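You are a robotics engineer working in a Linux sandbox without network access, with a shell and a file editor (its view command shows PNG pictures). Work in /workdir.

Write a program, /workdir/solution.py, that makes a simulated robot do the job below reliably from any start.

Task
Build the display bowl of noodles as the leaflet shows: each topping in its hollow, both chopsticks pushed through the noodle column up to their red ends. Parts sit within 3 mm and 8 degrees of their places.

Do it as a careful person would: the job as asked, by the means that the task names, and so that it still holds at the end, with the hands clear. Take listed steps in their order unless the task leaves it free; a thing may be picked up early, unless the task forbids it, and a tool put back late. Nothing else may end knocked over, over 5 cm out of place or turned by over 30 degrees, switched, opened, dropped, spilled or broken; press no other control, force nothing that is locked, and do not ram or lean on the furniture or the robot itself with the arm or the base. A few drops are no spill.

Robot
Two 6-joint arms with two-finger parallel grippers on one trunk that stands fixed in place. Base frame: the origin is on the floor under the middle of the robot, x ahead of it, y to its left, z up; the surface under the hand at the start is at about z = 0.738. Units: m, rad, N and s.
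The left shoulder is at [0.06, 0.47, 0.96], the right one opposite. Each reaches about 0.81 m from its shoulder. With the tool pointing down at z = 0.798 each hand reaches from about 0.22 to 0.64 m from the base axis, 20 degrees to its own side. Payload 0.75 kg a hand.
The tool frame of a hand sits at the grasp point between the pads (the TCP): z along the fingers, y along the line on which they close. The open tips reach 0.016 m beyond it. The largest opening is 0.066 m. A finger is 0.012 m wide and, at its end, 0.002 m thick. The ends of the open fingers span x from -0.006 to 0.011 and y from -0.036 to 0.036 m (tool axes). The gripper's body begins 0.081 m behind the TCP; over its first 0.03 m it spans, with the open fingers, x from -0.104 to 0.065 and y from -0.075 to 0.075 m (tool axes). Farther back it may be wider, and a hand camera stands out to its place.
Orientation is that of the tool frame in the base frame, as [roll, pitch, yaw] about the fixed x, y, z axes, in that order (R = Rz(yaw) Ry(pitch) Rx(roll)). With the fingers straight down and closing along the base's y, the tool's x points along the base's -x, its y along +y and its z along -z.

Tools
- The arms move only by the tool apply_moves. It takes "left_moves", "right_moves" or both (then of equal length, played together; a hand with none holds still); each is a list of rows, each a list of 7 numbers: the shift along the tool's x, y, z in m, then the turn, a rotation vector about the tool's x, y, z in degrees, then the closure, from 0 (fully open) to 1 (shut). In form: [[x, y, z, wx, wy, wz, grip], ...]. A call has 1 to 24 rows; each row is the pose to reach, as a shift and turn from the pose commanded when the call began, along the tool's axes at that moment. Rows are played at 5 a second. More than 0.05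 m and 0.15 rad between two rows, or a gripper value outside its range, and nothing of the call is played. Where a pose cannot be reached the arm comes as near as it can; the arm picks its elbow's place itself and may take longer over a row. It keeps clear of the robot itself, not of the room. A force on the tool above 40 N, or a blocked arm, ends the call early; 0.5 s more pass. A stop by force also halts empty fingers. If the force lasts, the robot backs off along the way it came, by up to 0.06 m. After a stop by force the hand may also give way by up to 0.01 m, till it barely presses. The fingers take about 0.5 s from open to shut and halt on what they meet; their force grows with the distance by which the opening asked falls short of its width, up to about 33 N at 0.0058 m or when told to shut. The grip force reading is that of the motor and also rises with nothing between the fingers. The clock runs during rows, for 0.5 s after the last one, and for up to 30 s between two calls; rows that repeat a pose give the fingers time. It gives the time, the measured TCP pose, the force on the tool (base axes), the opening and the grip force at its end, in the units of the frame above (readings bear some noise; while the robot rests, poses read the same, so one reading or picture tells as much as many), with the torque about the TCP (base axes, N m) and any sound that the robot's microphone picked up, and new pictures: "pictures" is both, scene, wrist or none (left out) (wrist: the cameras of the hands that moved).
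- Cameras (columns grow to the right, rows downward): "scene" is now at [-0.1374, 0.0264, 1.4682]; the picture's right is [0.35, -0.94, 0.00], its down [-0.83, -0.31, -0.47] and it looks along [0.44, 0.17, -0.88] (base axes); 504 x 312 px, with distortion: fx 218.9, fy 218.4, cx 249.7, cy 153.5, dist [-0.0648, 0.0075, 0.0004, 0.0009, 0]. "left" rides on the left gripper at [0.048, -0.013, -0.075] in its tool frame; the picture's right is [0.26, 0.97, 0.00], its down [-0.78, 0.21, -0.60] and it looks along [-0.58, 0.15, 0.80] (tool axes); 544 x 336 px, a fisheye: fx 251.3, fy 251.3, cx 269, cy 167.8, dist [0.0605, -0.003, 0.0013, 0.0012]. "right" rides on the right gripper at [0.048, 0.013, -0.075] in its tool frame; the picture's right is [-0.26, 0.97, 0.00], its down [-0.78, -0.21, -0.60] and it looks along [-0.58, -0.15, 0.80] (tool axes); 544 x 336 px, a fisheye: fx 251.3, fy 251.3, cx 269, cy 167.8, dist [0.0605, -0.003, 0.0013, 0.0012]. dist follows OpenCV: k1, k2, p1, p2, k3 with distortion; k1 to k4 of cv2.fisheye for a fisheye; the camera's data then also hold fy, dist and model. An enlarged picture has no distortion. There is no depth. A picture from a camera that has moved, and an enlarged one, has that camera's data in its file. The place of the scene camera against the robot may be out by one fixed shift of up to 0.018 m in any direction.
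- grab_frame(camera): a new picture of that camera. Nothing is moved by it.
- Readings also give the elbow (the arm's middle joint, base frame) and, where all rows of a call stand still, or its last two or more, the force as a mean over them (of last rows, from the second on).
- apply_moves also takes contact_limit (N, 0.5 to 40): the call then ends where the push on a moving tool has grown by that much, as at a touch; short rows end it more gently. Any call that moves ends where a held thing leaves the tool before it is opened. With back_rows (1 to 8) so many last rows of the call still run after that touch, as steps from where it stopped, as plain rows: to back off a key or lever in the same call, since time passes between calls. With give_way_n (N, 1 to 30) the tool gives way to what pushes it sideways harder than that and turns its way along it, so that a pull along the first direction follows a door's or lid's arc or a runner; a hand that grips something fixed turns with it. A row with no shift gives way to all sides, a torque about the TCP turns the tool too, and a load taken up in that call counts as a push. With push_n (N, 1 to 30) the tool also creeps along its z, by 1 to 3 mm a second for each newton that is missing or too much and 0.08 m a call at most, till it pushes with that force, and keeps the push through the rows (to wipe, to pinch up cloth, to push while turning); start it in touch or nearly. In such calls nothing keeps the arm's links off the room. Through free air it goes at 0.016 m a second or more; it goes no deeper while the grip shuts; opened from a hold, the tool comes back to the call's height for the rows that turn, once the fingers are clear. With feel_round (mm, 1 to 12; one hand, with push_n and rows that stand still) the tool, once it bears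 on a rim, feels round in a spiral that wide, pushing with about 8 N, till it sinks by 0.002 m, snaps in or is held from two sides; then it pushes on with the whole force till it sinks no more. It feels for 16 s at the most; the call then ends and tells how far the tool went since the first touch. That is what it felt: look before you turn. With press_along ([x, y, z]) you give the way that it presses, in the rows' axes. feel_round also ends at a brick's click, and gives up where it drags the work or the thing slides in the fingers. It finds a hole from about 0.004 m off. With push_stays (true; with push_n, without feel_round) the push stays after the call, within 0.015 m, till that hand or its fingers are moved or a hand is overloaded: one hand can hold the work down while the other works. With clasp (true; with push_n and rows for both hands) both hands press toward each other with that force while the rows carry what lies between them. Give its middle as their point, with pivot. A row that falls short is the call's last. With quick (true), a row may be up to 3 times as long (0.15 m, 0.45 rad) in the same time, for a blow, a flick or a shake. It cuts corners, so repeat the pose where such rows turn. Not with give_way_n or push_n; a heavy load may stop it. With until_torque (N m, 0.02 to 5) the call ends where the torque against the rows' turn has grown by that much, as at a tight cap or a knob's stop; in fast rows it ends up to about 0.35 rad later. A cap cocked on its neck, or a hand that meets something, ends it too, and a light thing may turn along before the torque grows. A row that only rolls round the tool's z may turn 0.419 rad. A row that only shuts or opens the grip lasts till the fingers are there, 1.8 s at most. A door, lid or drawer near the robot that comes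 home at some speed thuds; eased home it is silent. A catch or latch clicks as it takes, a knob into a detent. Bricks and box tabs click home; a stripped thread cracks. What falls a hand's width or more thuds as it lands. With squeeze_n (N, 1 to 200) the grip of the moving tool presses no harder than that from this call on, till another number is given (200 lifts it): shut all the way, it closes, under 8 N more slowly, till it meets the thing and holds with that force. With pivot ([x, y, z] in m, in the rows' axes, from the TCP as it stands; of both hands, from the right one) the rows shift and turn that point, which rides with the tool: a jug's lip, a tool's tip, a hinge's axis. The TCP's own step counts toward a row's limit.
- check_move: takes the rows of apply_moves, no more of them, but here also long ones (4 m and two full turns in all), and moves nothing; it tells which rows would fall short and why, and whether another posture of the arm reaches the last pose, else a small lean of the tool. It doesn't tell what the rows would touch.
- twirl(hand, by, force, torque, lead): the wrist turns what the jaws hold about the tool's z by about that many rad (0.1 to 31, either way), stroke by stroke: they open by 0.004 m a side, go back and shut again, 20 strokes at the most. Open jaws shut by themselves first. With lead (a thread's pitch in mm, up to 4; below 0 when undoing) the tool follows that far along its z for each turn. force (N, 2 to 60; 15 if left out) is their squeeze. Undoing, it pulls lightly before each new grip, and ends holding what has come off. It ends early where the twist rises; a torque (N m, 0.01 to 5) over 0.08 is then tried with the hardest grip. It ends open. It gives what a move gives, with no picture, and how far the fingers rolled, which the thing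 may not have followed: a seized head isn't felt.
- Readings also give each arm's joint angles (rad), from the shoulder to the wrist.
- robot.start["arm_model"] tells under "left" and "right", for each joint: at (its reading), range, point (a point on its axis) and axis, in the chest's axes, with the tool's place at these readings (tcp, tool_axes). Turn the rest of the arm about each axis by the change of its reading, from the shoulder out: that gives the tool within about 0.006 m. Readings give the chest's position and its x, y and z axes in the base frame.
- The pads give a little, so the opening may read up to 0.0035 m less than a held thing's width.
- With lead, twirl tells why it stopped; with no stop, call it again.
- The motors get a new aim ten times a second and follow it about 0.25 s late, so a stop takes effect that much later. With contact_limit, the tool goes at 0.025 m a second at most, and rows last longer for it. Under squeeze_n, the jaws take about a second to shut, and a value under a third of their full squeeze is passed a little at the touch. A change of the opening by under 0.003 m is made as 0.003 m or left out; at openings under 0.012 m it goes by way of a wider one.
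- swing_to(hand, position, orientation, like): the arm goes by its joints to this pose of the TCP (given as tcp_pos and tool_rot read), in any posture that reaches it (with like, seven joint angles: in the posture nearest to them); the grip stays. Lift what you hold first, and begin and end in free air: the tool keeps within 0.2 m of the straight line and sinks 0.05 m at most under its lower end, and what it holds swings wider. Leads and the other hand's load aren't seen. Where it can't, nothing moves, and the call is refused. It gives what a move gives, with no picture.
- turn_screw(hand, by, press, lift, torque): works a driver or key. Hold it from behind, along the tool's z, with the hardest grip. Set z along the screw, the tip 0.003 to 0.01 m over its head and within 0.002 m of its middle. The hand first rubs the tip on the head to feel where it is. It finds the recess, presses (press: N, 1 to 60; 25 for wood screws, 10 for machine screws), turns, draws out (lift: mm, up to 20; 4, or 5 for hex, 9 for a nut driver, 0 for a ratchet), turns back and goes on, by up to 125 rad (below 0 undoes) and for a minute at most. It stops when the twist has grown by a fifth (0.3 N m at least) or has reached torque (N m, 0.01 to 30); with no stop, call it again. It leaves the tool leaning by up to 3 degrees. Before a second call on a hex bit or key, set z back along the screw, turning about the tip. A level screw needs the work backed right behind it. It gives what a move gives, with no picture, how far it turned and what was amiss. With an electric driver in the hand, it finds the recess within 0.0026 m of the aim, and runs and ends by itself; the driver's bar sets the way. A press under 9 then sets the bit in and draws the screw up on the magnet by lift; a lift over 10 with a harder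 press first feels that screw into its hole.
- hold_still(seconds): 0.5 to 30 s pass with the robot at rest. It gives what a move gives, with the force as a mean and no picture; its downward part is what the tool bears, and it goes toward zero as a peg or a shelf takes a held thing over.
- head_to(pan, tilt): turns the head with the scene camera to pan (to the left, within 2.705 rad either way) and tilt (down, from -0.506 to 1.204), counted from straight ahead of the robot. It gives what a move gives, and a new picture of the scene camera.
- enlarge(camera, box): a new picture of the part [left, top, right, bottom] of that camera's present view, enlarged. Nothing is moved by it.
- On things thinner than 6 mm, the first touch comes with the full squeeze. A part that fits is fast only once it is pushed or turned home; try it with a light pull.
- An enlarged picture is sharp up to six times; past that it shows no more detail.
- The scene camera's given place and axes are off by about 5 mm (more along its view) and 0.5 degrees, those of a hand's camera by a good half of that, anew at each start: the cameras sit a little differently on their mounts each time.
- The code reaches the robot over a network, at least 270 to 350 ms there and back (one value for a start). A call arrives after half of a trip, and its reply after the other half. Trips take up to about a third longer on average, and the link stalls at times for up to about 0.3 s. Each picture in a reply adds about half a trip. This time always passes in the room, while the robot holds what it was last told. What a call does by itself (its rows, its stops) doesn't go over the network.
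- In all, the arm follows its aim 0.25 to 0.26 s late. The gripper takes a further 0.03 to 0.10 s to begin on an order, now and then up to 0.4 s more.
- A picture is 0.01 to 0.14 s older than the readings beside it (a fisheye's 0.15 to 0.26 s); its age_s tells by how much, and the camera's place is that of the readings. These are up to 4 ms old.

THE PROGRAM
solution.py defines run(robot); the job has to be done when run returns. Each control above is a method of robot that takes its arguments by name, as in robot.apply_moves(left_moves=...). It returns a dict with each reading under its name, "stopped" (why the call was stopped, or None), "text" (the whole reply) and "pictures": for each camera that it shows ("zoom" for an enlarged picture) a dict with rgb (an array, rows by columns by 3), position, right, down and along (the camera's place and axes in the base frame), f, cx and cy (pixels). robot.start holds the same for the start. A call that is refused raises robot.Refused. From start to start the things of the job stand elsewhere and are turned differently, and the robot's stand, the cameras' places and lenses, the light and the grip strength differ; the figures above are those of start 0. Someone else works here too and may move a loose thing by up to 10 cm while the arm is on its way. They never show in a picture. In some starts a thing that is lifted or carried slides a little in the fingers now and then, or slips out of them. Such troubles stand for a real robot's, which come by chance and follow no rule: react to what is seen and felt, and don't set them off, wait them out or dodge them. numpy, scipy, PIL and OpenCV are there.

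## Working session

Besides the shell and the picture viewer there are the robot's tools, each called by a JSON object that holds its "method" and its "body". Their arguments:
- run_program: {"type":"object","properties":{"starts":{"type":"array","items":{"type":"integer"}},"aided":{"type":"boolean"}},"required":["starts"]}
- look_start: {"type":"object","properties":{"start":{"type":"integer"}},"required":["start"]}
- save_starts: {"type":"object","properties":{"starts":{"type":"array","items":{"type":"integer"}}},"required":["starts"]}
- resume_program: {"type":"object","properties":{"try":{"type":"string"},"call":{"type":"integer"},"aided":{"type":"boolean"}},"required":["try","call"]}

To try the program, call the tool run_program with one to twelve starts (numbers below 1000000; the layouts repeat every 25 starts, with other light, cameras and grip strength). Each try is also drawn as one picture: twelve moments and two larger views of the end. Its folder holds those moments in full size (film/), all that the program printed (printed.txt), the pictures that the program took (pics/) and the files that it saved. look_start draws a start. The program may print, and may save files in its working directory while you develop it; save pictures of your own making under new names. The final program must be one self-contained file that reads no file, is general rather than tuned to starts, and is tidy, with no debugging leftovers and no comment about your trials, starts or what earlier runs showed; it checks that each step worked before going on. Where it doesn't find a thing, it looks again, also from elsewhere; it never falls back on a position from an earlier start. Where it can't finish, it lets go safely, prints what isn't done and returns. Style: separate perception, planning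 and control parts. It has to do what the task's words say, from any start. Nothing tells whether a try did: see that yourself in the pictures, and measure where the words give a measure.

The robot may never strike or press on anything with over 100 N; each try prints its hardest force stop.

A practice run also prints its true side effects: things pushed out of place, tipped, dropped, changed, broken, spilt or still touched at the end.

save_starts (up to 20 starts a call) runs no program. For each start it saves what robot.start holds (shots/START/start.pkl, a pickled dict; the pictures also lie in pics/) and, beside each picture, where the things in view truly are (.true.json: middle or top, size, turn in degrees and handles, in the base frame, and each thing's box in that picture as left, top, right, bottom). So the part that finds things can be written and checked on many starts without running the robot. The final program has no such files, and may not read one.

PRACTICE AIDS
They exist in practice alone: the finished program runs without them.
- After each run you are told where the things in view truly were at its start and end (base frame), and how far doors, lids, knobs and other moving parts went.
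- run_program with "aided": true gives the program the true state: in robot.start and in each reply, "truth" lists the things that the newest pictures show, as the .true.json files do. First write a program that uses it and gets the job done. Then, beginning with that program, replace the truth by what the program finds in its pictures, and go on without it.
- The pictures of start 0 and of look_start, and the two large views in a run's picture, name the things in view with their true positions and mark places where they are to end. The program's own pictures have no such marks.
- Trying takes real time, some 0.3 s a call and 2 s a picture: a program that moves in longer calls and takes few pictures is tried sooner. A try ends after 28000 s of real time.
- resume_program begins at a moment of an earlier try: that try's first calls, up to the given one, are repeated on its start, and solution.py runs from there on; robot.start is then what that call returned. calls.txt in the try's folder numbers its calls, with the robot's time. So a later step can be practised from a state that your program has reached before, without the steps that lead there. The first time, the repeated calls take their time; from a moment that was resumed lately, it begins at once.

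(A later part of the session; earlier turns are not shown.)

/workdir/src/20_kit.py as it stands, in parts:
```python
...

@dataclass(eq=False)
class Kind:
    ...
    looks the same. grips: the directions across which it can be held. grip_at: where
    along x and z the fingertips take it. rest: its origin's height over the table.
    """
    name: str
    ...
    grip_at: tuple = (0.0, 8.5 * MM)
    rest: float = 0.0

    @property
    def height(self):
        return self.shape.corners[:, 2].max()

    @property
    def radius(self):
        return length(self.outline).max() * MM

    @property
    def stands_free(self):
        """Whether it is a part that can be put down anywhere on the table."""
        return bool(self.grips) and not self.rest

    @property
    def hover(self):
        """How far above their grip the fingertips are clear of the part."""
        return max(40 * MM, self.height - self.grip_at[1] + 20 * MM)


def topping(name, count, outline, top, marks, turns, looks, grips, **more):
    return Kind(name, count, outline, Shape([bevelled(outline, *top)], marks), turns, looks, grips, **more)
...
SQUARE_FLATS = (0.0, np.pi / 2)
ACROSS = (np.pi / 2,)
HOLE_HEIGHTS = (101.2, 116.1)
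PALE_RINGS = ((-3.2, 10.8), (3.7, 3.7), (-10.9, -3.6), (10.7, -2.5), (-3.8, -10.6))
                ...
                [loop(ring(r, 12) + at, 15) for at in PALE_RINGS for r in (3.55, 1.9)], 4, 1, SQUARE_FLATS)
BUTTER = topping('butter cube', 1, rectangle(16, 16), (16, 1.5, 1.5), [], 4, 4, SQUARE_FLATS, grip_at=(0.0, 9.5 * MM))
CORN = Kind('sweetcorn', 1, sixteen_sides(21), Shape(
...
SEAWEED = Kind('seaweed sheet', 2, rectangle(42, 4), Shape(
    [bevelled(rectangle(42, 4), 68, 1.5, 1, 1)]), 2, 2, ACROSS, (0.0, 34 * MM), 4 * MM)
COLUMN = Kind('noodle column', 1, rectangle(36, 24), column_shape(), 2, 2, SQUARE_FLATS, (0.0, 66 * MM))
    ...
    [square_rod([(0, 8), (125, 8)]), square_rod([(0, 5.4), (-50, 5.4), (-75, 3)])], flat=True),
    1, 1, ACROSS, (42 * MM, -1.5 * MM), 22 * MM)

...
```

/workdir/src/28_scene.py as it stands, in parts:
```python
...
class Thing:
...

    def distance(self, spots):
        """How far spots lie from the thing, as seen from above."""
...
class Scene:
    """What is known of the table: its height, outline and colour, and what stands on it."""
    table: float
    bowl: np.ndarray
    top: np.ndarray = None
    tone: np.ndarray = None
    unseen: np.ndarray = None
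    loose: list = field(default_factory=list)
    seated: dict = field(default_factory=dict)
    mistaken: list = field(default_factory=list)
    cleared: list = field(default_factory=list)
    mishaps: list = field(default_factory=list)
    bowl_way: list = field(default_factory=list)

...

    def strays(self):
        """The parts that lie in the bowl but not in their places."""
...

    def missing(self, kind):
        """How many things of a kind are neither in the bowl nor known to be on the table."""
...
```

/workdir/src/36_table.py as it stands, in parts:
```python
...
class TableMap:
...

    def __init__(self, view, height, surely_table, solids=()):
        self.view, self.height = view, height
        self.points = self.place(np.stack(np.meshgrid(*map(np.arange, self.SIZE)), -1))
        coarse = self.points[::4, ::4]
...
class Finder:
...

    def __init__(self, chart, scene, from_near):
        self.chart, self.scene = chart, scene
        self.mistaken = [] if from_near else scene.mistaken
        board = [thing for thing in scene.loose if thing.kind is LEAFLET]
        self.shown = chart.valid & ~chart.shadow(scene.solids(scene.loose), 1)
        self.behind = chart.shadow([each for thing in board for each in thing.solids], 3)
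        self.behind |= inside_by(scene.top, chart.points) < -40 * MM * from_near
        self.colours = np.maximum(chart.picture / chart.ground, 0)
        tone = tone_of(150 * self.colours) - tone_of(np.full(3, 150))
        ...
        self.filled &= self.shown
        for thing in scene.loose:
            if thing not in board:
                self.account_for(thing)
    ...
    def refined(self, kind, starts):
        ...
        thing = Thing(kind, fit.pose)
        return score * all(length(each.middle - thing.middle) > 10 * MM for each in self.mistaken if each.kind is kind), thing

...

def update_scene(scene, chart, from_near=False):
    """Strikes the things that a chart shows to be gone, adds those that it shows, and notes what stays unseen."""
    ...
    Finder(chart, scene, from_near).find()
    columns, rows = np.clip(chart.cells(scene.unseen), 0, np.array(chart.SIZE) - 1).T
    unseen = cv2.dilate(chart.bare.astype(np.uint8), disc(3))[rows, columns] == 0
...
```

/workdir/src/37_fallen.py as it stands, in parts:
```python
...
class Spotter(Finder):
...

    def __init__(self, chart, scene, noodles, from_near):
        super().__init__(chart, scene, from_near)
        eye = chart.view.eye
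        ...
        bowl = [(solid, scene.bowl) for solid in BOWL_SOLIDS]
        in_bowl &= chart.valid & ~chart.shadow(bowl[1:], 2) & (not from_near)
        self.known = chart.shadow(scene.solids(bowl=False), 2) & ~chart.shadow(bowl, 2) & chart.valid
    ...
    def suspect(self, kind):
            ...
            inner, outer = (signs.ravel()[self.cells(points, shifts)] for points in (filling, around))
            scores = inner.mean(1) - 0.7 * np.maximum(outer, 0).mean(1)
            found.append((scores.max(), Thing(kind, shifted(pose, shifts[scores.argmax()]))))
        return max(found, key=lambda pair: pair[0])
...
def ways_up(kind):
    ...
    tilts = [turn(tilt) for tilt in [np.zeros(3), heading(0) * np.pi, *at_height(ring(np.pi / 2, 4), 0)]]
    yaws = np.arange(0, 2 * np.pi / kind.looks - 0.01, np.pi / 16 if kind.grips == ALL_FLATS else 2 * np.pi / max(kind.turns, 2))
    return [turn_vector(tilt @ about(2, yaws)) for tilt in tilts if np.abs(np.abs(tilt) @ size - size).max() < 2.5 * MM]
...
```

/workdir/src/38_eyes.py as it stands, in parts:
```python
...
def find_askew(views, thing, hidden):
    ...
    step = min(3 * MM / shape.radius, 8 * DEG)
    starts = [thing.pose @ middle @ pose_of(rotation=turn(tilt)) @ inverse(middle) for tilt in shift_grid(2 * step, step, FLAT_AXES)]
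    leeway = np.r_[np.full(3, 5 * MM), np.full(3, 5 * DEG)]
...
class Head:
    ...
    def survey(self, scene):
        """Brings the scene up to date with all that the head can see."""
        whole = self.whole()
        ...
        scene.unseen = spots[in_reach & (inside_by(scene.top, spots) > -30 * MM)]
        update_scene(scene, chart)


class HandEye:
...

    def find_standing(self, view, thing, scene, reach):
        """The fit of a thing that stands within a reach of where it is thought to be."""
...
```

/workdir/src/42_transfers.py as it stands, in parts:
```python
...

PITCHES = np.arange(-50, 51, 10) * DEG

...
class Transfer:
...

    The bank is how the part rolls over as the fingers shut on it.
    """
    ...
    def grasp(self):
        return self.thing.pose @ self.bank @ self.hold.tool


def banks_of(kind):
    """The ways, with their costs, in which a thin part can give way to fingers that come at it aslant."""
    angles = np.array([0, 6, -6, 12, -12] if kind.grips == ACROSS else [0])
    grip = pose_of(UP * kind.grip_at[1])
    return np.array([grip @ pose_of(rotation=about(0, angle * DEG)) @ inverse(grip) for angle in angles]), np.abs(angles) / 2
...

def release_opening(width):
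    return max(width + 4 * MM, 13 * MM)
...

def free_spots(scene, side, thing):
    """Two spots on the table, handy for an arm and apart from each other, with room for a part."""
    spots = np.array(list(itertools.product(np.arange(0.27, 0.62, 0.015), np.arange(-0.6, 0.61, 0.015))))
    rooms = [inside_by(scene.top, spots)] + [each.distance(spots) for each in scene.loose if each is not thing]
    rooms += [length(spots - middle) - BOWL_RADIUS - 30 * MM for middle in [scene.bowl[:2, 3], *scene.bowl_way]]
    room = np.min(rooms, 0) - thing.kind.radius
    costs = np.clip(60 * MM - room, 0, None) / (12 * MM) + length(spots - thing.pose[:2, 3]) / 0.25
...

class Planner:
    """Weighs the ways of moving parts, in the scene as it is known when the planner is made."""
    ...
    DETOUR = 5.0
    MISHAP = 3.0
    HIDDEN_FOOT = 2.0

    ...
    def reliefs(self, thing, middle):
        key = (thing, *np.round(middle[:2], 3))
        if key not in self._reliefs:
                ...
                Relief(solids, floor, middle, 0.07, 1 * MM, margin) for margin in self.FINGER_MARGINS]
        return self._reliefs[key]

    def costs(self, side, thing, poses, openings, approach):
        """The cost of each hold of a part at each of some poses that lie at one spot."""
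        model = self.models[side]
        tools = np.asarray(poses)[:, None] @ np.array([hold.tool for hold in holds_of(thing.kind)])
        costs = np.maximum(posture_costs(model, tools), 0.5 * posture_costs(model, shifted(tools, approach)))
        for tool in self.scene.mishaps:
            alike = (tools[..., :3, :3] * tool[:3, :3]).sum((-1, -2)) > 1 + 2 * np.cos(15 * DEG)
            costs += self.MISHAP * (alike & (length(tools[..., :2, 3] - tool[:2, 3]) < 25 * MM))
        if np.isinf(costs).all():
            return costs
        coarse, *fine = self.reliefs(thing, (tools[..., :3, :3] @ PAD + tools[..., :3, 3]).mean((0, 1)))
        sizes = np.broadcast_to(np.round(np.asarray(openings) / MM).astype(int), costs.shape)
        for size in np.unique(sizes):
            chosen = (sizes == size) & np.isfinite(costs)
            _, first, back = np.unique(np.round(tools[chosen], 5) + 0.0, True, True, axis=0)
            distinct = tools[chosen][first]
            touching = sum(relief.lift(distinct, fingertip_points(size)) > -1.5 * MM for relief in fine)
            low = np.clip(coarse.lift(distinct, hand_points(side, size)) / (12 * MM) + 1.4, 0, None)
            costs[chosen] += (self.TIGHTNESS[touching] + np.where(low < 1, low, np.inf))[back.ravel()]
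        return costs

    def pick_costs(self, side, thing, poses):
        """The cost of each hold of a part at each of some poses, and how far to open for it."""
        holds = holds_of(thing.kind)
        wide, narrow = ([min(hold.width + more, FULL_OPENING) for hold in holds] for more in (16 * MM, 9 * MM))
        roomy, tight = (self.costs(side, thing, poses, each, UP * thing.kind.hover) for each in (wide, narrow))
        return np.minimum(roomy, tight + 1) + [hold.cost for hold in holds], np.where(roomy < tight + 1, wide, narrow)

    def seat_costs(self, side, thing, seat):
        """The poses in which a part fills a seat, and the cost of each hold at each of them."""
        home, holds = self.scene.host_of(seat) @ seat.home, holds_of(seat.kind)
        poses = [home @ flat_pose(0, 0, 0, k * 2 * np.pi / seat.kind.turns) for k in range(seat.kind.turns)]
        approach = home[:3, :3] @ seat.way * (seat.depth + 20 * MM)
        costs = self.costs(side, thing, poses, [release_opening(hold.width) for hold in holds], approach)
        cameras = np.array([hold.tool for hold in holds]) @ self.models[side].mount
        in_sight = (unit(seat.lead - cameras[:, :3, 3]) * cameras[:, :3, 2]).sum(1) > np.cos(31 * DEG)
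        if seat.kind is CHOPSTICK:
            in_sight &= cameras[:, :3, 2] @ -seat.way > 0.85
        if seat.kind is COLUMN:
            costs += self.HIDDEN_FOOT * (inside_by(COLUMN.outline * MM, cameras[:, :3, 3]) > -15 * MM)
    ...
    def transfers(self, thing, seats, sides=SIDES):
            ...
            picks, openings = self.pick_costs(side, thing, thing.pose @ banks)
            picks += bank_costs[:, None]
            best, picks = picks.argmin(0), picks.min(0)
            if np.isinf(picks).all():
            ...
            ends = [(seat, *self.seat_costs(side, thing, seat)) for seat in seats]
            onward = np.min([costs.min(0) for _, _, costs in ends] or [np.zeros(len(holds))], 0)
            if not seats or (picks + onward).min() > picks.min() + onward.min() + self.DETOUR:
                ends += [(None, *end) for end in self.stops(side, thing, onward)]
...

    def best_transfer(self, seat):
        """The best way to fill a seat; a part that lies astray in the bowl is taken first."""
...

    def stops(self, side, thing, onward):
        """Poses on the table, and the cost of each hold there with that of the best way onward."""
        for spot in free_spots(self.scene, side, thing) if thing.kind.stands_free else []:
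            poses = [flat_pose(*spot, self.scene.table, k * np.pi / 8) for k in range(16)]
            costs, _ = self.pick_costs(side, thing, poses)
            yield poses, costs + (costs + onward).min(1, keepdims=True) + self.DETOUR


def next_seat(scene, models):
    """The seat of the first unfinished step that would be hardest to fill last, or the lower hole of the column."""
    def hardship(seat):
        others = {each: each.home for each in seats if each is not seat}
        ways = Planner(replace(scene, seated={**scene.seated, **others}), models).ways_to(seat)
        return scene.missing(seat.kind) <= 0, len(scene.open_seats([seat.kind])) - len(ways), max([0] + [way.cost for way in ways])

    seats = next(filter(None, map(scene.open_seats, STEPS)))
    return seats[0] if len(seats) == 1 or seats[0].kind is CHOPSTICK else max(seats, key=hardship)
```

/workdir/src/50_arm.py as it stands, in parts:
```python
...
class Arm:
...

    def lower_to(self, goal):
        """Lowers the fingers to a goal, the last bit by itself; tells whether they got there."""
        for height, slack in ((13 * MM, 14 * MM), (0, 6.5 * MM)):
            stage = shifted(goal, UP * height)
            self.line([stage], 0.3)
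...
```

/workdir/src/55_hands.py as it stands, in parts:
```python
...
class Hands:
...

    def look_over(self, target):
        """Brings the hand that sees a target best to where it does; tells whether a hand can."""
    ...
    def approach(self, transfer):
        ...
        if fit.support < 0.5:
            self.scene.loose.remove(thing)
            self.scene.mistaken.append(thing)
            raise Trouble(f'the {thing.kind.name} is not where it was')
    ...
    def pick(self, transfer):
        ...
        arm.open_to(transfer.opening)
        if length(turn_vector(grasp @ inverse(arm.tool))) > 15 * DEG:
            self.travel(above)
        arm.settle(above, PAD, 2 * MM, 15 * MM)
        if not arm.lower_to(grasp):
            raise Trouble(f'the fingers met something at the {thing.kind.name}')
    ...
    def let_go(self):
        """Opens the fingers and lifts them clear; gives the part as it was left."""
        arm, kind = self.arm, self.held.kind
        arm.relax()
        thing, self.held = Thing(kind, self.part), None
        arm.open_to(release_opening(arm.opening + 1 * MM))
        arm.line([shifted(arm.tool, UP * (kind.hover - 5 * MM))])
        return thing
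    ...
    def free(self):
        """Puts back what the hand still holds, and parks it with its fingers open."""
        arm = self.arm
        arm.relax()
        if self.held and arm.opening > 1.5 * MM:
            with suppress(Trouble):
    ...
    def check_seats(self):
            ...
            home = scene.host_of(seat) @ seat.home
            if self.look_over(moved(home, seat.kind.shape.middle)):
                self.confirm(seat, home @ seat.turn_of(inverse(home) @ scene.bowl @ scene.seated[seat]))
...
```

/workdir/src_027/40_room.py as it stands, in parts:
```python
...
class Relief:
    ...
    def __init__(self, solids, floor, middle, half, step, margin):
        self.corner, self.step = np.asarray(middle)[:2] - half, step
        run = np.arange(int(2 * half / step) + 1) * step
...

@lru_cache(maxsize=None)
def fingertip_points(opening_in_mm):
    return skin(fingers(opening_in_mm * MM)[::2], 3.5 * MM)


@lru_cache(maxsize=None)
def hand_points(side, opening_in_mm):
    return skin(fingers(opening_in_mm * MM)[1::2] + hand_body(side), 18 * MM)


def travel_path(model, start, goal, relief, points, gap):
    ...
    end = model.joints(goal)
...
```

```bash
cd /workdir && cat > exp/sub.py <<'E'
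import os
def _f(f): return '/workdir/src/'+[x for x in os.listdir('/workdir/src') if x.startswith(f)][0] if len(f)==2 else f
def sub(f,a,b,n=1):
    f=_f(f); s=open(f).read()
    if a not in s: print('MISSING',f,repr(a[:70])); return
    open(f,'w').write(s.replace(a,b,n))
def cut(f,a,b,new=''):
    f=_f(f); s=open(f).read()
    try: i=s.index(a); j=s.index(b,i+1) if b else len(s)
    except ValueError: print('MISSING cut',f,repr(a[:50]),repr(b)); open('/tmp/lost.txt','a').write(new); return ''
    open(f,'w').write(s[:i]+new+s[j:]); return s[i:j]
E
cat > /tmp/e1.py <<'E'
exec(open('exp/sub.py').read())
sub('20','''    along x and z the fingertips take it. rest: its origin's height over the table.
''','''    along x and z the fingertips take it. rest: its origin's height in its holder.
    rolls: in how many equal turns about x it is the same.
''')
sub('20','    rest: float = 0.0\n','    rest: float = 0.0\n    rolls: int = 1\n')
cut('20','''    @property
    def stands_free''','def topping(','''    @property
    def stands_free(self):
        """Whether it is a part that needs no holder."""
        return bool(self.grips) and not self.rest


''')
sub('20',"SQUARE_FLATS, grip_at=(0.0, 9.5 * MM))","SQUARE_FLATS, grip_at=(0.0, 9.5 * MM), rolls=2)")
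sub('20',"2, 2, ACROSS, (0.0, 34 * MM), 4 * MM)","2, 2, SQUARE_FLATS, (0.0, 34 * MM), 4 * MM, 2)")
sub('20',"1, 1, ACROSS, (42 * MM, -1.5 * MM), 22 * MM)","1, 1, (np.pi / 2,), (42 * MM, -1.5 * MM), 22 * MM, 4)")
sub('20',"ACROSS = (np.pi / 2,)\n","")
sub('28','''    def distance(self, spots):''','''    @property
    def hover(self):
        """How far above their hold the fingertips are clear of the thing."""
        return max(40 * MM, np.ptp(self.corners[:, 2]) / 2 + 20 * MM)

    @property
    def leans(self):
        return length(lean_of(self.pose)) > 4 * DEG

    @property
    def level(self):
        """The table's axes at the thing's middle, in the thing's frame."""
        return inverse(self.pose) @ pose_of(self.middle)

    def turned(self, vector):
        """The thing's pose after a turn about its middle."""
        return pose_of(self.middle, turn(vector)) @ inverse(self.level)

    def distance(self, spots):''')
sub('28','''    """What is known of the table: its height, outline and colour, and what stands on it."""''','''    """What is known of the table: its height, outline and colour, and what stands on it.

    unseen: spots that no picture has shown. doubtful: things that are still to be looked
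    at from near. cleared: things that were suspected but not there. mishaps: the tool's
    poses at troubles. cramped: parts that no hand could take.
    """''')
sub('28',"    mistaken: list","    doubtful: list")
sub('28',"    bowl_way: list","    cramped: list = field(default_factory=list)\n    bowl_way: list")
sub('28','''    def missing(self, kind):''','''    def remoteness(self, spots):
        """From 0 to 1, how far spots lie from the last troubles."""
        distances = [length(spots[..., :2] - tool[:2, 3]) for tool in self.mishaps[-3:]] or [0 * spots[..., 0]]
        return np.clip(np.min(distances, 0) / 0.2 - 0.5, 0, 1)

    def missing(self, kind):''')
sub('36',"surely_table, solids=()):\n        self.view, self.height = view, height\n","surely_table, solids=(), from_near=False):\n        self.view, self.height, self.from_near = view, height, from_near\n")
sub('36',"    def __init__(self, chart, scene, from_near):","    def __init__(self, chart, scene):")
sub('36',"        self.mistaken = [] if from_near else scene.mistaken\n","")
sub('36',"* from_near\n","* chart.from_near\n")
sub('36',"for each in self.mistaken if","for each in self.scene.cleared if")
cut('36',"def update_scene(","    columns, rows",'''def update_scene(scene, chart):
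    """Strikes the things that a chart shows to be gone, adds those that it shows, and notes what stays unseen."""
    kept = [thing for thing in scene.loose if thing.kind is LEAFLET or not chart.shows_gone(thing)]
    scene.loose = kept[:]
    Finder(chart, scene).find()
    scene.doubtful += [thing for thing in scene.loose[len(kept):] if scene.mishaps and thing.kind in KINDS]
''')
sub('37',"scene, noodles, from_near):\n        super().__init__(chart, scene, from_near)","scene, noodles):\n        super().__init__(chart, scene)")
sub('37',"(not from_near)","(not chart.from_near)")
sub('37',"np.maximum(outer, 0).mean(1)\n","np.maximum(outer, 0).mean(1) - 0.25 * self.scene.remoteness(shifts)\n")
sub('38','''all that the head can see."""''','''all that the head can see; gives the chart of it."""''')
sub('38',"        update_scene(scene, chart)\n","        update_scene(scene, chart)\n        return chart\n")
cut('38',"    def find_standing(","            yaws = np.arange(0, 2 * np.pi / kind.looks",'''    def find_lying(self, view, thing, scene, reach):
        """The fit of a thing that lies within a reach of where it is thought to be."""
        kind, shape = thing.kind, thing.kind.shape
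        hidden, rocking = scene.screen(thing, reach), (3 if thing.leans else 0.7) * DEG
        leeway = np.r_[reach, reach, 4 * MM, rocking, rocking, 15 * DEG]
        step = 2.5 * MM / length((thing.corners - thing.middle)[:, :2]).max()
        starts = [shifted(thing.turned(UP * k * step), unit(thing.middle - view.eye) * deeper * MM)
                  for k in (-1, 0, 1) for deeper in (-6, 0, 6)]
        across = across_sight(view, thing.middle)
        fit = search_edges([view], shape, starts, shift_grid(reach, 1 * MM, across), 0.8 * MM, leeway, hidden, pivot=thing.level)
        if kind in TOPPINGS and tilt_of(thing.pose) < 30 * DEG:
''')
sub('38',"[thing.pose @ middle @ pose_of(rotation=turn(tilt)) @ inverse(middle) for","[turned_in_place(thing.kind, thing.pose, tilt) for")
sub('40',"        self.corner, self.step = np","        self.solids, self.corner, self.step = solids, np")
cut('40',"    sights = target + np.linspace","    order = np.argsort(costs)",'''    eyes = (tools @ model.mount)[:, :3, 3]
    for point in target + at_height(ring(10 * MM, 4), 5 * MM):
        costs += 2 * np.any([solid.hides(moved(inverse(pose), point), moved(inverse(pose), eyes)) for solid, pose in relief.solids], 0)
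''')
open('src/40_room.py','a').write('''

def viewpoints_around(models, relief, target, count):
    """The hand that sees a target best, and its tool poses for views from different sides."""
    ranked = {side: viewpoints(model, relief, target, 60 * MM) for side, model in models.items()}
    side = min(ranked, key=lambda each: ranked[each][1].min(initial=np.inf))
    tools, costs = ranked[side]
    ways = unit((tools @ models[side].mount)[:, :3, 3] - target)
    chosen = [0] if len(tools) else []
    while 0 < len(chosen) < min(count, len(tools)):
        chosen.append(np.argmin(costs - 6 * np.minimum(length(ways[:, None] - ways[chosen]).min(1), 1)))
    return side, tools[chosen]
''')
cut('42',"PITCHES =","@dataclass","STEEPEST = np.cos(56 * DEG)\n\n\n")
sub('42',"    The bank is how the part rolls over as the fingers shut on it.","    The bank is how the part is rolled over by the time that the fingers have shut on it.")
cut('42',"def banks_of","def release_opening",'''@lru_cache(maxsize=None)
def holds_of(kind):
    holds = []
    for direction, half_turn, pitch in itertools.product(kind.grips, (0, np.pi), np.arange(-180, 180, 10) * DEG):
        across, by_its_ends = heading(direction), kind in (EGG, BAMBOO, SEAWEED) and direction == 0
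        point = np.array([kind.grip_at[0], 0, kind.grip_at[1]])
        if kind in TOPPINGS:
            point[2] = point[2] + 4 * MM * abs(np.sin(pitch)) if np.cos(pitch) > STEEPEST else kind.height / 2
        elif by_its_ends:
            point[2] += 10 * MM
        spans = kind.outline @ across[:2] * MM
        point += across * ((spans.min() + spans.max()) / 2 - point @ across)
        rotation = about(2, direction + half_turn - np.pi / 2) @ about(1, np.pi + pitch)
        cost = by_its_ends * (8.0 if kind is SEAWEED else 1.5)
        holds.append(Hold(pose_of(point, rotation) @ pose_of(-PAD), np.ptp(spans), cost))
    return holds


def banks_of(kind):
    """The rolls that leave a part the same or in which a thin one yields to slanting fingers, and each hold's cost at them."""
    grip, thin = pose_of(UP * kind.grip_at[1]), np.array([hold.width < 10 * MM for hold in holds_of(kind)])
    angles = (0, 6, -6, 12, -12) if thin.any() else (0,)
    banks = [turned_in_place(kind, np.eye(4), heading(0) * 2 * np.pi * k / kind.rolls)
             @ grip @ pose_of(rotation=about(0, angle * DEG)) @ inverse(grip) for k in range(kind.rolls) for angle in angles]
    return np.array(banks), np.array([np.where(thin | (angle == 0), abs(angle) / 2, np.inf) for angle in angles * kind.rolls])


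def faces_of(kind, on_its_side):
    """The poses in which a part can be put down: upright if it stands by itself and, if wanted, on its side."""
    axes = () if kind is CHOPSTICK or not on_its_side else kind.grips[:1] if kind in (EGG, BAMBOO, SEAWEED) else kind.grips
    tilts = [np.zeros(3)] * (kind is not SEAWEED) + [heading(axis) * way * np.pi / 2 for axis in axes for way in (1, -1)]
    return [lying(kind, tilt) for tilt in tilts]


def way_out(tool):
    """The steepest way in which open fingers slide off a part without brushing it."""
    return unit(UP - tool[:3, 1] * tool[2, 1])


''')
cut('42',"def free_spots","    spots = np.array",'''def free_spots(scene, side, thing, count):
    """Spots on the table, handy for an arm and apart from each other, with room for a part."""
''')
cut('42',"    room = np.min(rooms, 0)","class Planner",'''    room = np.min(rooms, 0) - min(thing.kind.radius, 25 * MM)
    costs = np.clip(60 * MM - room, 0, None) / (12 * MM) + length(spots - thing.middle[:2]) / 0.25
    costs += ((length(spots - SHOULDER[side][:2]) - 0.39) / 0.08) ** 2 + np.where(room < 22 * MM, np.inf, 0)
    chosen = []
    while len(chosen) < count and np.isfinite(costs).any():
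        chosen.append(spots[costs.argmin()])
        costs[length(spots - chosen[-1]) < 0.1] = np.inf
    return chosen


''')
cut('42',"    def costs(self, side","    def seat_costs",'''    def costs(self, side, thing, poses, openings, approach):
        """The cost of each hold of a part at each of some poses that lie at one spot."""
        tools = np.asarray(poses)[:, None] @ np.array([hold.tool for hold in holds_of(thing.kind)])
        costs = np.full(tools.shape[:2], np.inf)
        sizes = np.round(np.asarray(openings) / MM).astype(int) * (tools[..., 2, 2] < -STEEPEST)
        for size in np.unique(sizes[sizes > 0]):
            chosen = tools[sizes == size]
            _, first, back = np.unique(np.round(chosen, 5) + 0.0, True, True, axis=0)
            costs[sizes == size] = self.tool_costs(side, thing, chosen[first], size, approach)[back.ravel()]
        return costs

    def tool_costs(self, side, thing, tools, opening_in_mm, approach):
        """How awkward and how tight tool poses at a part are."""
        model = self.models[side]
        costs = np.maximum(posture_costs(model, tools), 0.5 * posture_costs(model, shifted(tools, approach)))
        costs += self.SLANT * tools[:, 2, 1] ** 2
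        for tool in self.scene.mishaps:
            alike = (tools[:, :3, :3] * tool[:3, :3]).sum((1, 2)) > 1 + 2 * np.cos(15 * DEG)
            costs += self.MISHAP * (alike & (length(tools[:, :2, 3] - tool[:2, 3]) < 25 * MM))
        tools = tools[np.isfinite(costs)]
        if len(tools):
            coarse, *fine = self.reliefs(thing, (tools[:, :3, :3] @ PAD + tools[:, :3, 3]).mean(0))
            touching = sum(relief.lift(tools, fingertip_points(opening_in_mm)) > -1.5 * MM for relief in fine)
            low = np.clip(coarse.lift(tools, hand_points(side, opening_in_mm)) / (12 * MM) + 1.4, 0, None)
            costs[np.isfinite(costs)] += self.TIGHTNESS[touching] + np.where(low < 1, low, np.inf)
        return costs

    def pick_costs(self, side, thing, poses):
        """The cost of each hold of a part at each of some poses, and how far to open for it.

        A part that lies low is taken a little higher, with the fingertips on the floor.
        """
        holds, lies = holds_of(thing.kind), Thing(thing.kind, poses[0])
        poses = shifted(np.asarray(poses), UP * np.clip(8 * MM - np.ptp(lies.corners[:, 2]) / 2, 0, 4.5 * MM))
        wide, narrow = ([min(hold.width + more, FULL_OPENING) for hold in holds] for more in (16 * MM, 9 * MM))
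        roomy, tight = (self.costs(side, thing, poses, each, UP * lies.hover) for each in (wide, narrow))
        return np.minimum(roomy, tight + 1) + [hold.cost for hold in holds], np.where(roomy < tight + 1, wide, narrow)

''')
cut('42',"        key = (thing,","        return self._reliefs",'''        middle = np.round(middle[:2] / (20 * MM)) * 20 * MM
        key = (thing, *middle)
        if key not in self._reliefs:
            solids, floor = self.scene.solids([thing]), self.scene.table
            self._reliefs[key] = [Relief(solids, floor, middle, 0.28, 4 * MM, 9 * MM)] + [
                Relief(solids, floor, middle, 0.09, 1 * MM, margin) for margin in self.FINGER_MARGINS]
''')
sub('42',"    MISHAP = 3.0\n","    SLANT = 12.0\n    MISHAP = 3.0\n")
sub('42',"picks += bank_costs[:, None]\n","picks += bank_costs\n")
sub('42',"            onward = np.min([costs.min(0) for _, _, costs in ends] or [np.zeros(len(holds))], 0)\n","            onward = np.min([costs.min(0) for _, _, costs in ends] or [np.zeros(len(holds))], 0)\n")
cut('42',"    def best_transfer","def next_seat",'''    def stops(self, side, thing, onward):
        """Poses on the table, and the cost of each hold there with that of the best way onward."""
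        kind, scene, stops = thing.kind, self.scene, []
        fallen = (abs(thing.pose[2, 2]) if kind.rolls > 1 else thing.pose[2, 2]) < 0.9
        for spot, face in itertools.product(free_spots(scene, side, thing, 4 if fallen else 2), faces_of(kind, fallen)):
            poses = np.array([flat_pose(*spot, scene.table, k * np.pi / 8) @ face for k in range(16)])
            poses = poses[self.reliefs(thing, spot)[0].lift(poses, kind.shape.skin) < 1 * MM]
            if len(poses):
                stops.append((poses, self.pick_costs(side, thing, poses)[0]))
        for _ in range(3):
            ends = [(poses, costs + (costs + onward).min(1, keepdims=True) + self.DETOUR) for poses, costs in stops]
            onward = np.min([onward] + [costs.min(0) for _, costs in ends], 0)
        return ends


''')
sub('44',"- BOWL_RADIUS - 25 * MM for thing in scene.loose if not thing.kind.stands_free], 0)","- BOWL_RADIUS - (70 if thing in scene.cramped else 25) * MM for thing in scene.loose\n        if (thing in scene.cramped or not thing.kind.stands_free) and thing not in scene.strays()], 0)")
sub('44',"clear of the holders.","clear of what cannot be moved.")
sub('44',"    for thing in scene.loose:\n        height","    for thing in set(scene.loose) - set(scene.strays()):\n        height")
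sub('50',"    def lower_to(self, goal):","    def lower_to(self, goal, way=UP):")
sub('50',"stage = shifted(goal, UP * height)","stage = shifted(goal, way * height)")
cut('55',"    def look_over(","        if length(turn_vector(grasp @ inverse",'''    def tour(self, target, count=1):
        """Brings the hand that sees a target best to so many viewpoints, one by one."""
        side, tools = viewpoints_around(self.models, table_relief(self.scene, 25 * MM), target, count)
        for tool in tools:
            self.use(side)
            self.arm.open_to(FULL_OPENING)
            self.travel(tool, 30 * MM)
            yield self.eye

    def inspect(self, target):
        """Looks from near what lies on the table around a target; gives the charts of it."""
        scene, charts = self.scene, []
        for view in [eye.look(target + at_height(ring(0.13), 0)) for eye in self.tour(target)]:
            with suppress(Trouble):
                charts.append(TableMap(view, scene.table, scene.top, scene.solids(), from_near=True))
                update_scene(scene, charts[-1])
        return charts

    def examine(self, suspect):
        """Looks from three sides whether a part is where it is suspected, and how it lies."""
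        scene, reach = self.scene, min(suspect.kind.shape.radius, 45 * MM) + 30 * MM
        scene.loose = [thing for thing in scene.loose if thing is not suspect] + [suspect]
        around = np.vstack([bounds(suspect.kind.shape, suspect.pose, 20 * MM), suspect.middle + at_height(ring(reach), 0)])
        views = [eye.look(around) for eye in self.tour(suspect.middle, 3)]
        fit = find_fallen(views, suspect, scene) if views else Fit(suspect.pose, 0.0)
        if fit.support > 0.55:
            suspect.pose = fit.pose
        else:
            scene.loose.remove(suspect)
            scene.cleared.append(suspect)

    def approach(self, transfer):
        """Brings a hand over a part and finds exactly how the part lies."""
        self.use(transfer.side)
        thing = transfer.thing
        self.arm.open_to(transfer.opening)
        self.travel(shifted(transfer.grasp, transfer.way * thing.hover))
        view = self.eye.look(bounds(thing.kind.shape, thing.pose, 14 * MM))
        fit = self.eye.find_lying(view, thing, self.scene, 16 * MM)
        if fit.support < 0.5:
            self.scene.loose.remove(thing)
            raise Trouble(f'the {thing.kind.name} is not where it was')
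        seen = self.sight(view, fit.pose @ thing.level, pose_of(thing.middle), PART_ERROR)
        thing.pose = shifted(seen, UP * (thing.middle[2] - seen[2, 3]) / 2) @ inverse(thing.level)
        if not thing.leans:
            thing.pose = thing.turned(lean_of(thing.pose))

    def pick(self, transfer):
        """Takes hold of the part that the hand is over."""
        arm, scene, thing, grasp = self.arm, self.scene, transfer.thing, transfer.grasp
        above = shifted(grasp, transfer.way * (thing.hover - 12 * MM))
        arm.open_to(transfer.opening)
''')
sub('55',"        if not arm.lower_to(grasp):",'''        floor = Relief(scene.solids([thing]), scene.table, grasp[:3, 3], 0.07, 1 * MM, 0)
        lift = np.clip(floor.lift(grasp, fingertip_points(round(transfer.opening / MM))), 0, 4 * MM)
        if not arm.lower_to(shifted(grasp, UP * lift), transfer.way):''')
sub('55',"""        self.scene.loose.remove(thing)
        self.held, self.origin = Thing(thing.kind, inverse(transfer.hold.tool @ pose_of(short))), thing.pose""","""        scene.loose.remove(thing)
        self.held, self.origin = Thing(thing.kind, inverse(transfer.hold.tool @ pose_of(short))), thing.pose @ transfer.bank""")
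sub('42','''        return self.thing.pose @ self.bank @ self.hold.tool
''','''        return self.thing.pose @ self.bank @ self.hold.tool

    @property
    def way(self):
        """The way along which the fingers come down on the part."""
        return way_out(self.grasp) if self.thing.leans or self.hold.width > 10 * MM else UP
''')
sub('55',"        arm, kind = self.arm, self.held.kind\n        arm.relax()\n        thing, self.held = Thing(kind, self.part), None","        arm = self.arm\n        arm.relax()\n        thing, self.held = Thing(self.held.kind, self.part), None")
sub('55',"UP * (kind.hover - 5 * MM)","way_out(arm.tool) * (thing.hover - 5 * MM)")
sub('55',"            if self.look_over(moved(","            for _ in self.tour(moved(")
sub('60',"        self.in_doubt = True\n        self.bowl","        self.in_doubt = True\n        self.charts = []\n        self.bowl")
sub('60',"        self.persist(self.search, KINDS)\n","")
sub('60',"        self.hands.head.survey(self.scene)\n","        self.charts = [self.hands.head.survey(self.scene)]\n")
cut('60',"    def advance(","    def bring_bowl",'''    def advance(self):
        """Takes the next step or, with none left, checks all parts; tells whether the job is done."""
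        scene = self.scene
        self.search()
        if not scene.open_seats():
            self.hands.check_seats()
            return True
        if self.bowl_brought_to is None or apart(scene.bowl, self.bowl_brought_to, NOODLE_RADIUS) > 25 * MM:
            self.bowl_brought_to = None if self.bring_bowl() else scene.bowl
        elif not self.take_stray():
            seat = next_seat(scene, self.hands.models)
            if seat is SOCKET:
                self.hands.check_seats()
            self.fill(seat)
        return False

    def search(self):
        """Once stock is taken, looks from near at what may be a missing part, and where the head could not see."""
        scene, hands = self.scene, self.hands
        for _ in range(20 if self.charts else 0):
            while scene.doubtful:
                if scene.doubtful[0] in scene.loose:
                    hands.examine(scene.doubtful[0])
                del scene.doubtful[0]
            kinds = [kind for kind in KINDS if scene.missing(kind) > 0]
            if not kinds:
                break
            spotters = [Spotter(chart, scene, hands.head.noodles) for chart in self.charts]
            score, suspect = max((each.suspect(kind) for each in spotters for kind in kinds), key=lambda pair: pair[0])
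            if score > (0.5 if len(scene.unseen) else 0.2):
                hands.examine(suspect)
            elif len(scene.unseen):
                self.charts[1:] = hands.inspect(next_unseen(scene))
            else:
                break
        self.charts = []

    def take_stray(self):
        """Takes a part that lies astray in the bowl to its place, or else out; tells whether it did."""
        for thing in self.scene.strays():
            seats = [seat for seat in self.scene.due_seats() if seat.kind is thing.kind]
            for way in self.planner().transfers(thing, seats)[:1]:
                self.move(way, seats)
                return True
        return False

''')
cut('60',"    def fill(","    def move(",'''    def fill(self, seat):
        scene = self.scene
        for _ in range(6):
            ways = self.planner().ways_to(seat)
            if not ways:
                scene.cramped, scene.cleared = [thing for thing in scene.loose if thing.kind is seat.kind], []
                self.bowl_brought_to = None
                raise Trouble(f'the {seat.kind.name} ' + ('cannot be taken as it lies' if scene.cramped else 'is not to be found'))
            self.move(min(ways, key=lambda way: way.cost), [seat])
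            if seat in scene.seated:
                return
        raise Trouble(f'no hold of the {seat.kind.name} suits its place')

''')
sub('28',"    def strays(self):",'''    def due_seats(self):
        """The open seats of the leaflet's first unfinished step; of the column's holes, only the lower one."""
        seats = next(filter(None, map(self.open_seats, STEPS)))
        return seats[:1] if seats[0].kind is CHOPSTICK else seats

    def strays(self):''')
sub('42',"The seat of the first unfinished step that would be hardest to fill last, or the lower hole of the column.","Of the seats that are due, the one that would be hardest to fill last.")
sub('42',"""    seats = next(filter(None, map(scene.open_seats, STEPS)))
    return seats[0] if len(seats) == 1 or seats[0].kind is CHOPSTICK else""","""    seats = scene.due_seats()
    return seats[0] if len(seats) == 1 else""")
open('src/40_room.py','a').write('''

def next_unseen(scene):
    """The middle of the unseen spots where a part is likeliest to lie; they count as seen from then on."""
    weights = np.where(inside_by(scene.top, scene.unseen) > 0, 1, 0.3) * (1 - 0.9 * scene.remoteness(scene.unseen))
    near = length(scene.unseen[:, None] - scene.unseen) < 70 * MM
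    near = near[(near @ weights).argmax()]
    target, scene.unseen = scene.unseen[near].mean(0), scene.unseen[~near]
    return target
''')
E
python3 /tmp/e1.py; cat /tmp/d4.txt
```

```text
(no output)
```

```bash
cd /workdir && ls && ls src exp && cat /tmp/d4.txt | head -150; cat /tmp/bash_jobs.1000/16254e1ca726/rc; cat /tmp/bash_jobs.1000/16254e1ca726/stderr | tail
```

```text
build_exp.sh
exp
mont.py
pics
runs
shots
solution.py
src
src_027
start0
exp:
arm7.pkl
armfit.py
ba.py
ba7.pkl
bowl10.pkl
bowlmap.png
carve.py
d10.py
dev.py
devlib.py
drop.py
e1.py
e2.py
e3.py
e4.py
e5.py
e6.py
flips.pkl
fr.py
geo.py
geo2.py
guesses.pkl
holl.pkl
kin0.py
lag.pkl
lag.py
lag2.py
lag3.py
lay.py
lg.py
lib.py
lint.py
mock.py
mos.pkl
rec.py
rim.pkl
s1.py
s2.py
s3.py
s4.py
s5.py
s6.py
s7.py
scenes.pkl
sfit.py
shape.py
show.py
sub.py
suspects.pkl
t_b2.py
t_b3.py
t_body.py
t_body2.py
t_bowl.py
t_c1.py
t_c2.py
t_c3.py
t_c4.py
t_c5.py
t_d0.py
t_d1.py
t_d2.py
t_d3.py
t_d4.py
t_d5.py
t_d6.py
t_d7.py
t_d8.py
t_f0.py
t_f1.py
t_f2.py
t_k.py
t_m1.py
t_m2.py
t_p1.py
t_p2.py
t_s0.py
t_s1.py
t_s10.py
t_s11.py
t_s12.py
t_s13.py
t_s2.py
t_s20.py
t_s3.py
t_s4.py
t_s5.py
t_s6.py
t_s7.py
t_s8.py
t_s9.py
top.py
vis0.py
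x1.py
x2.py
x3.py
x4.py
x5.py
x6.py
x7.py
x8.py

src:
00_head.py
10_geometry.py
15_shape.py
20_kit.py
25_kinematics.py
26_hand.py
27_calibration.py
28_scene.py
30_view.py
32_edges.py
34_bowl.py
36_table.py
37_fallen.py
38_eyes.py
40_room.py
42_transfers.py
44_strokes.py
46_entries.py
50_arm.py
55_hands.py
60_job.py
90_run.pycat: /tmp/bash_jobs.1000/16254e1ca726/rc: No such file or directory
```

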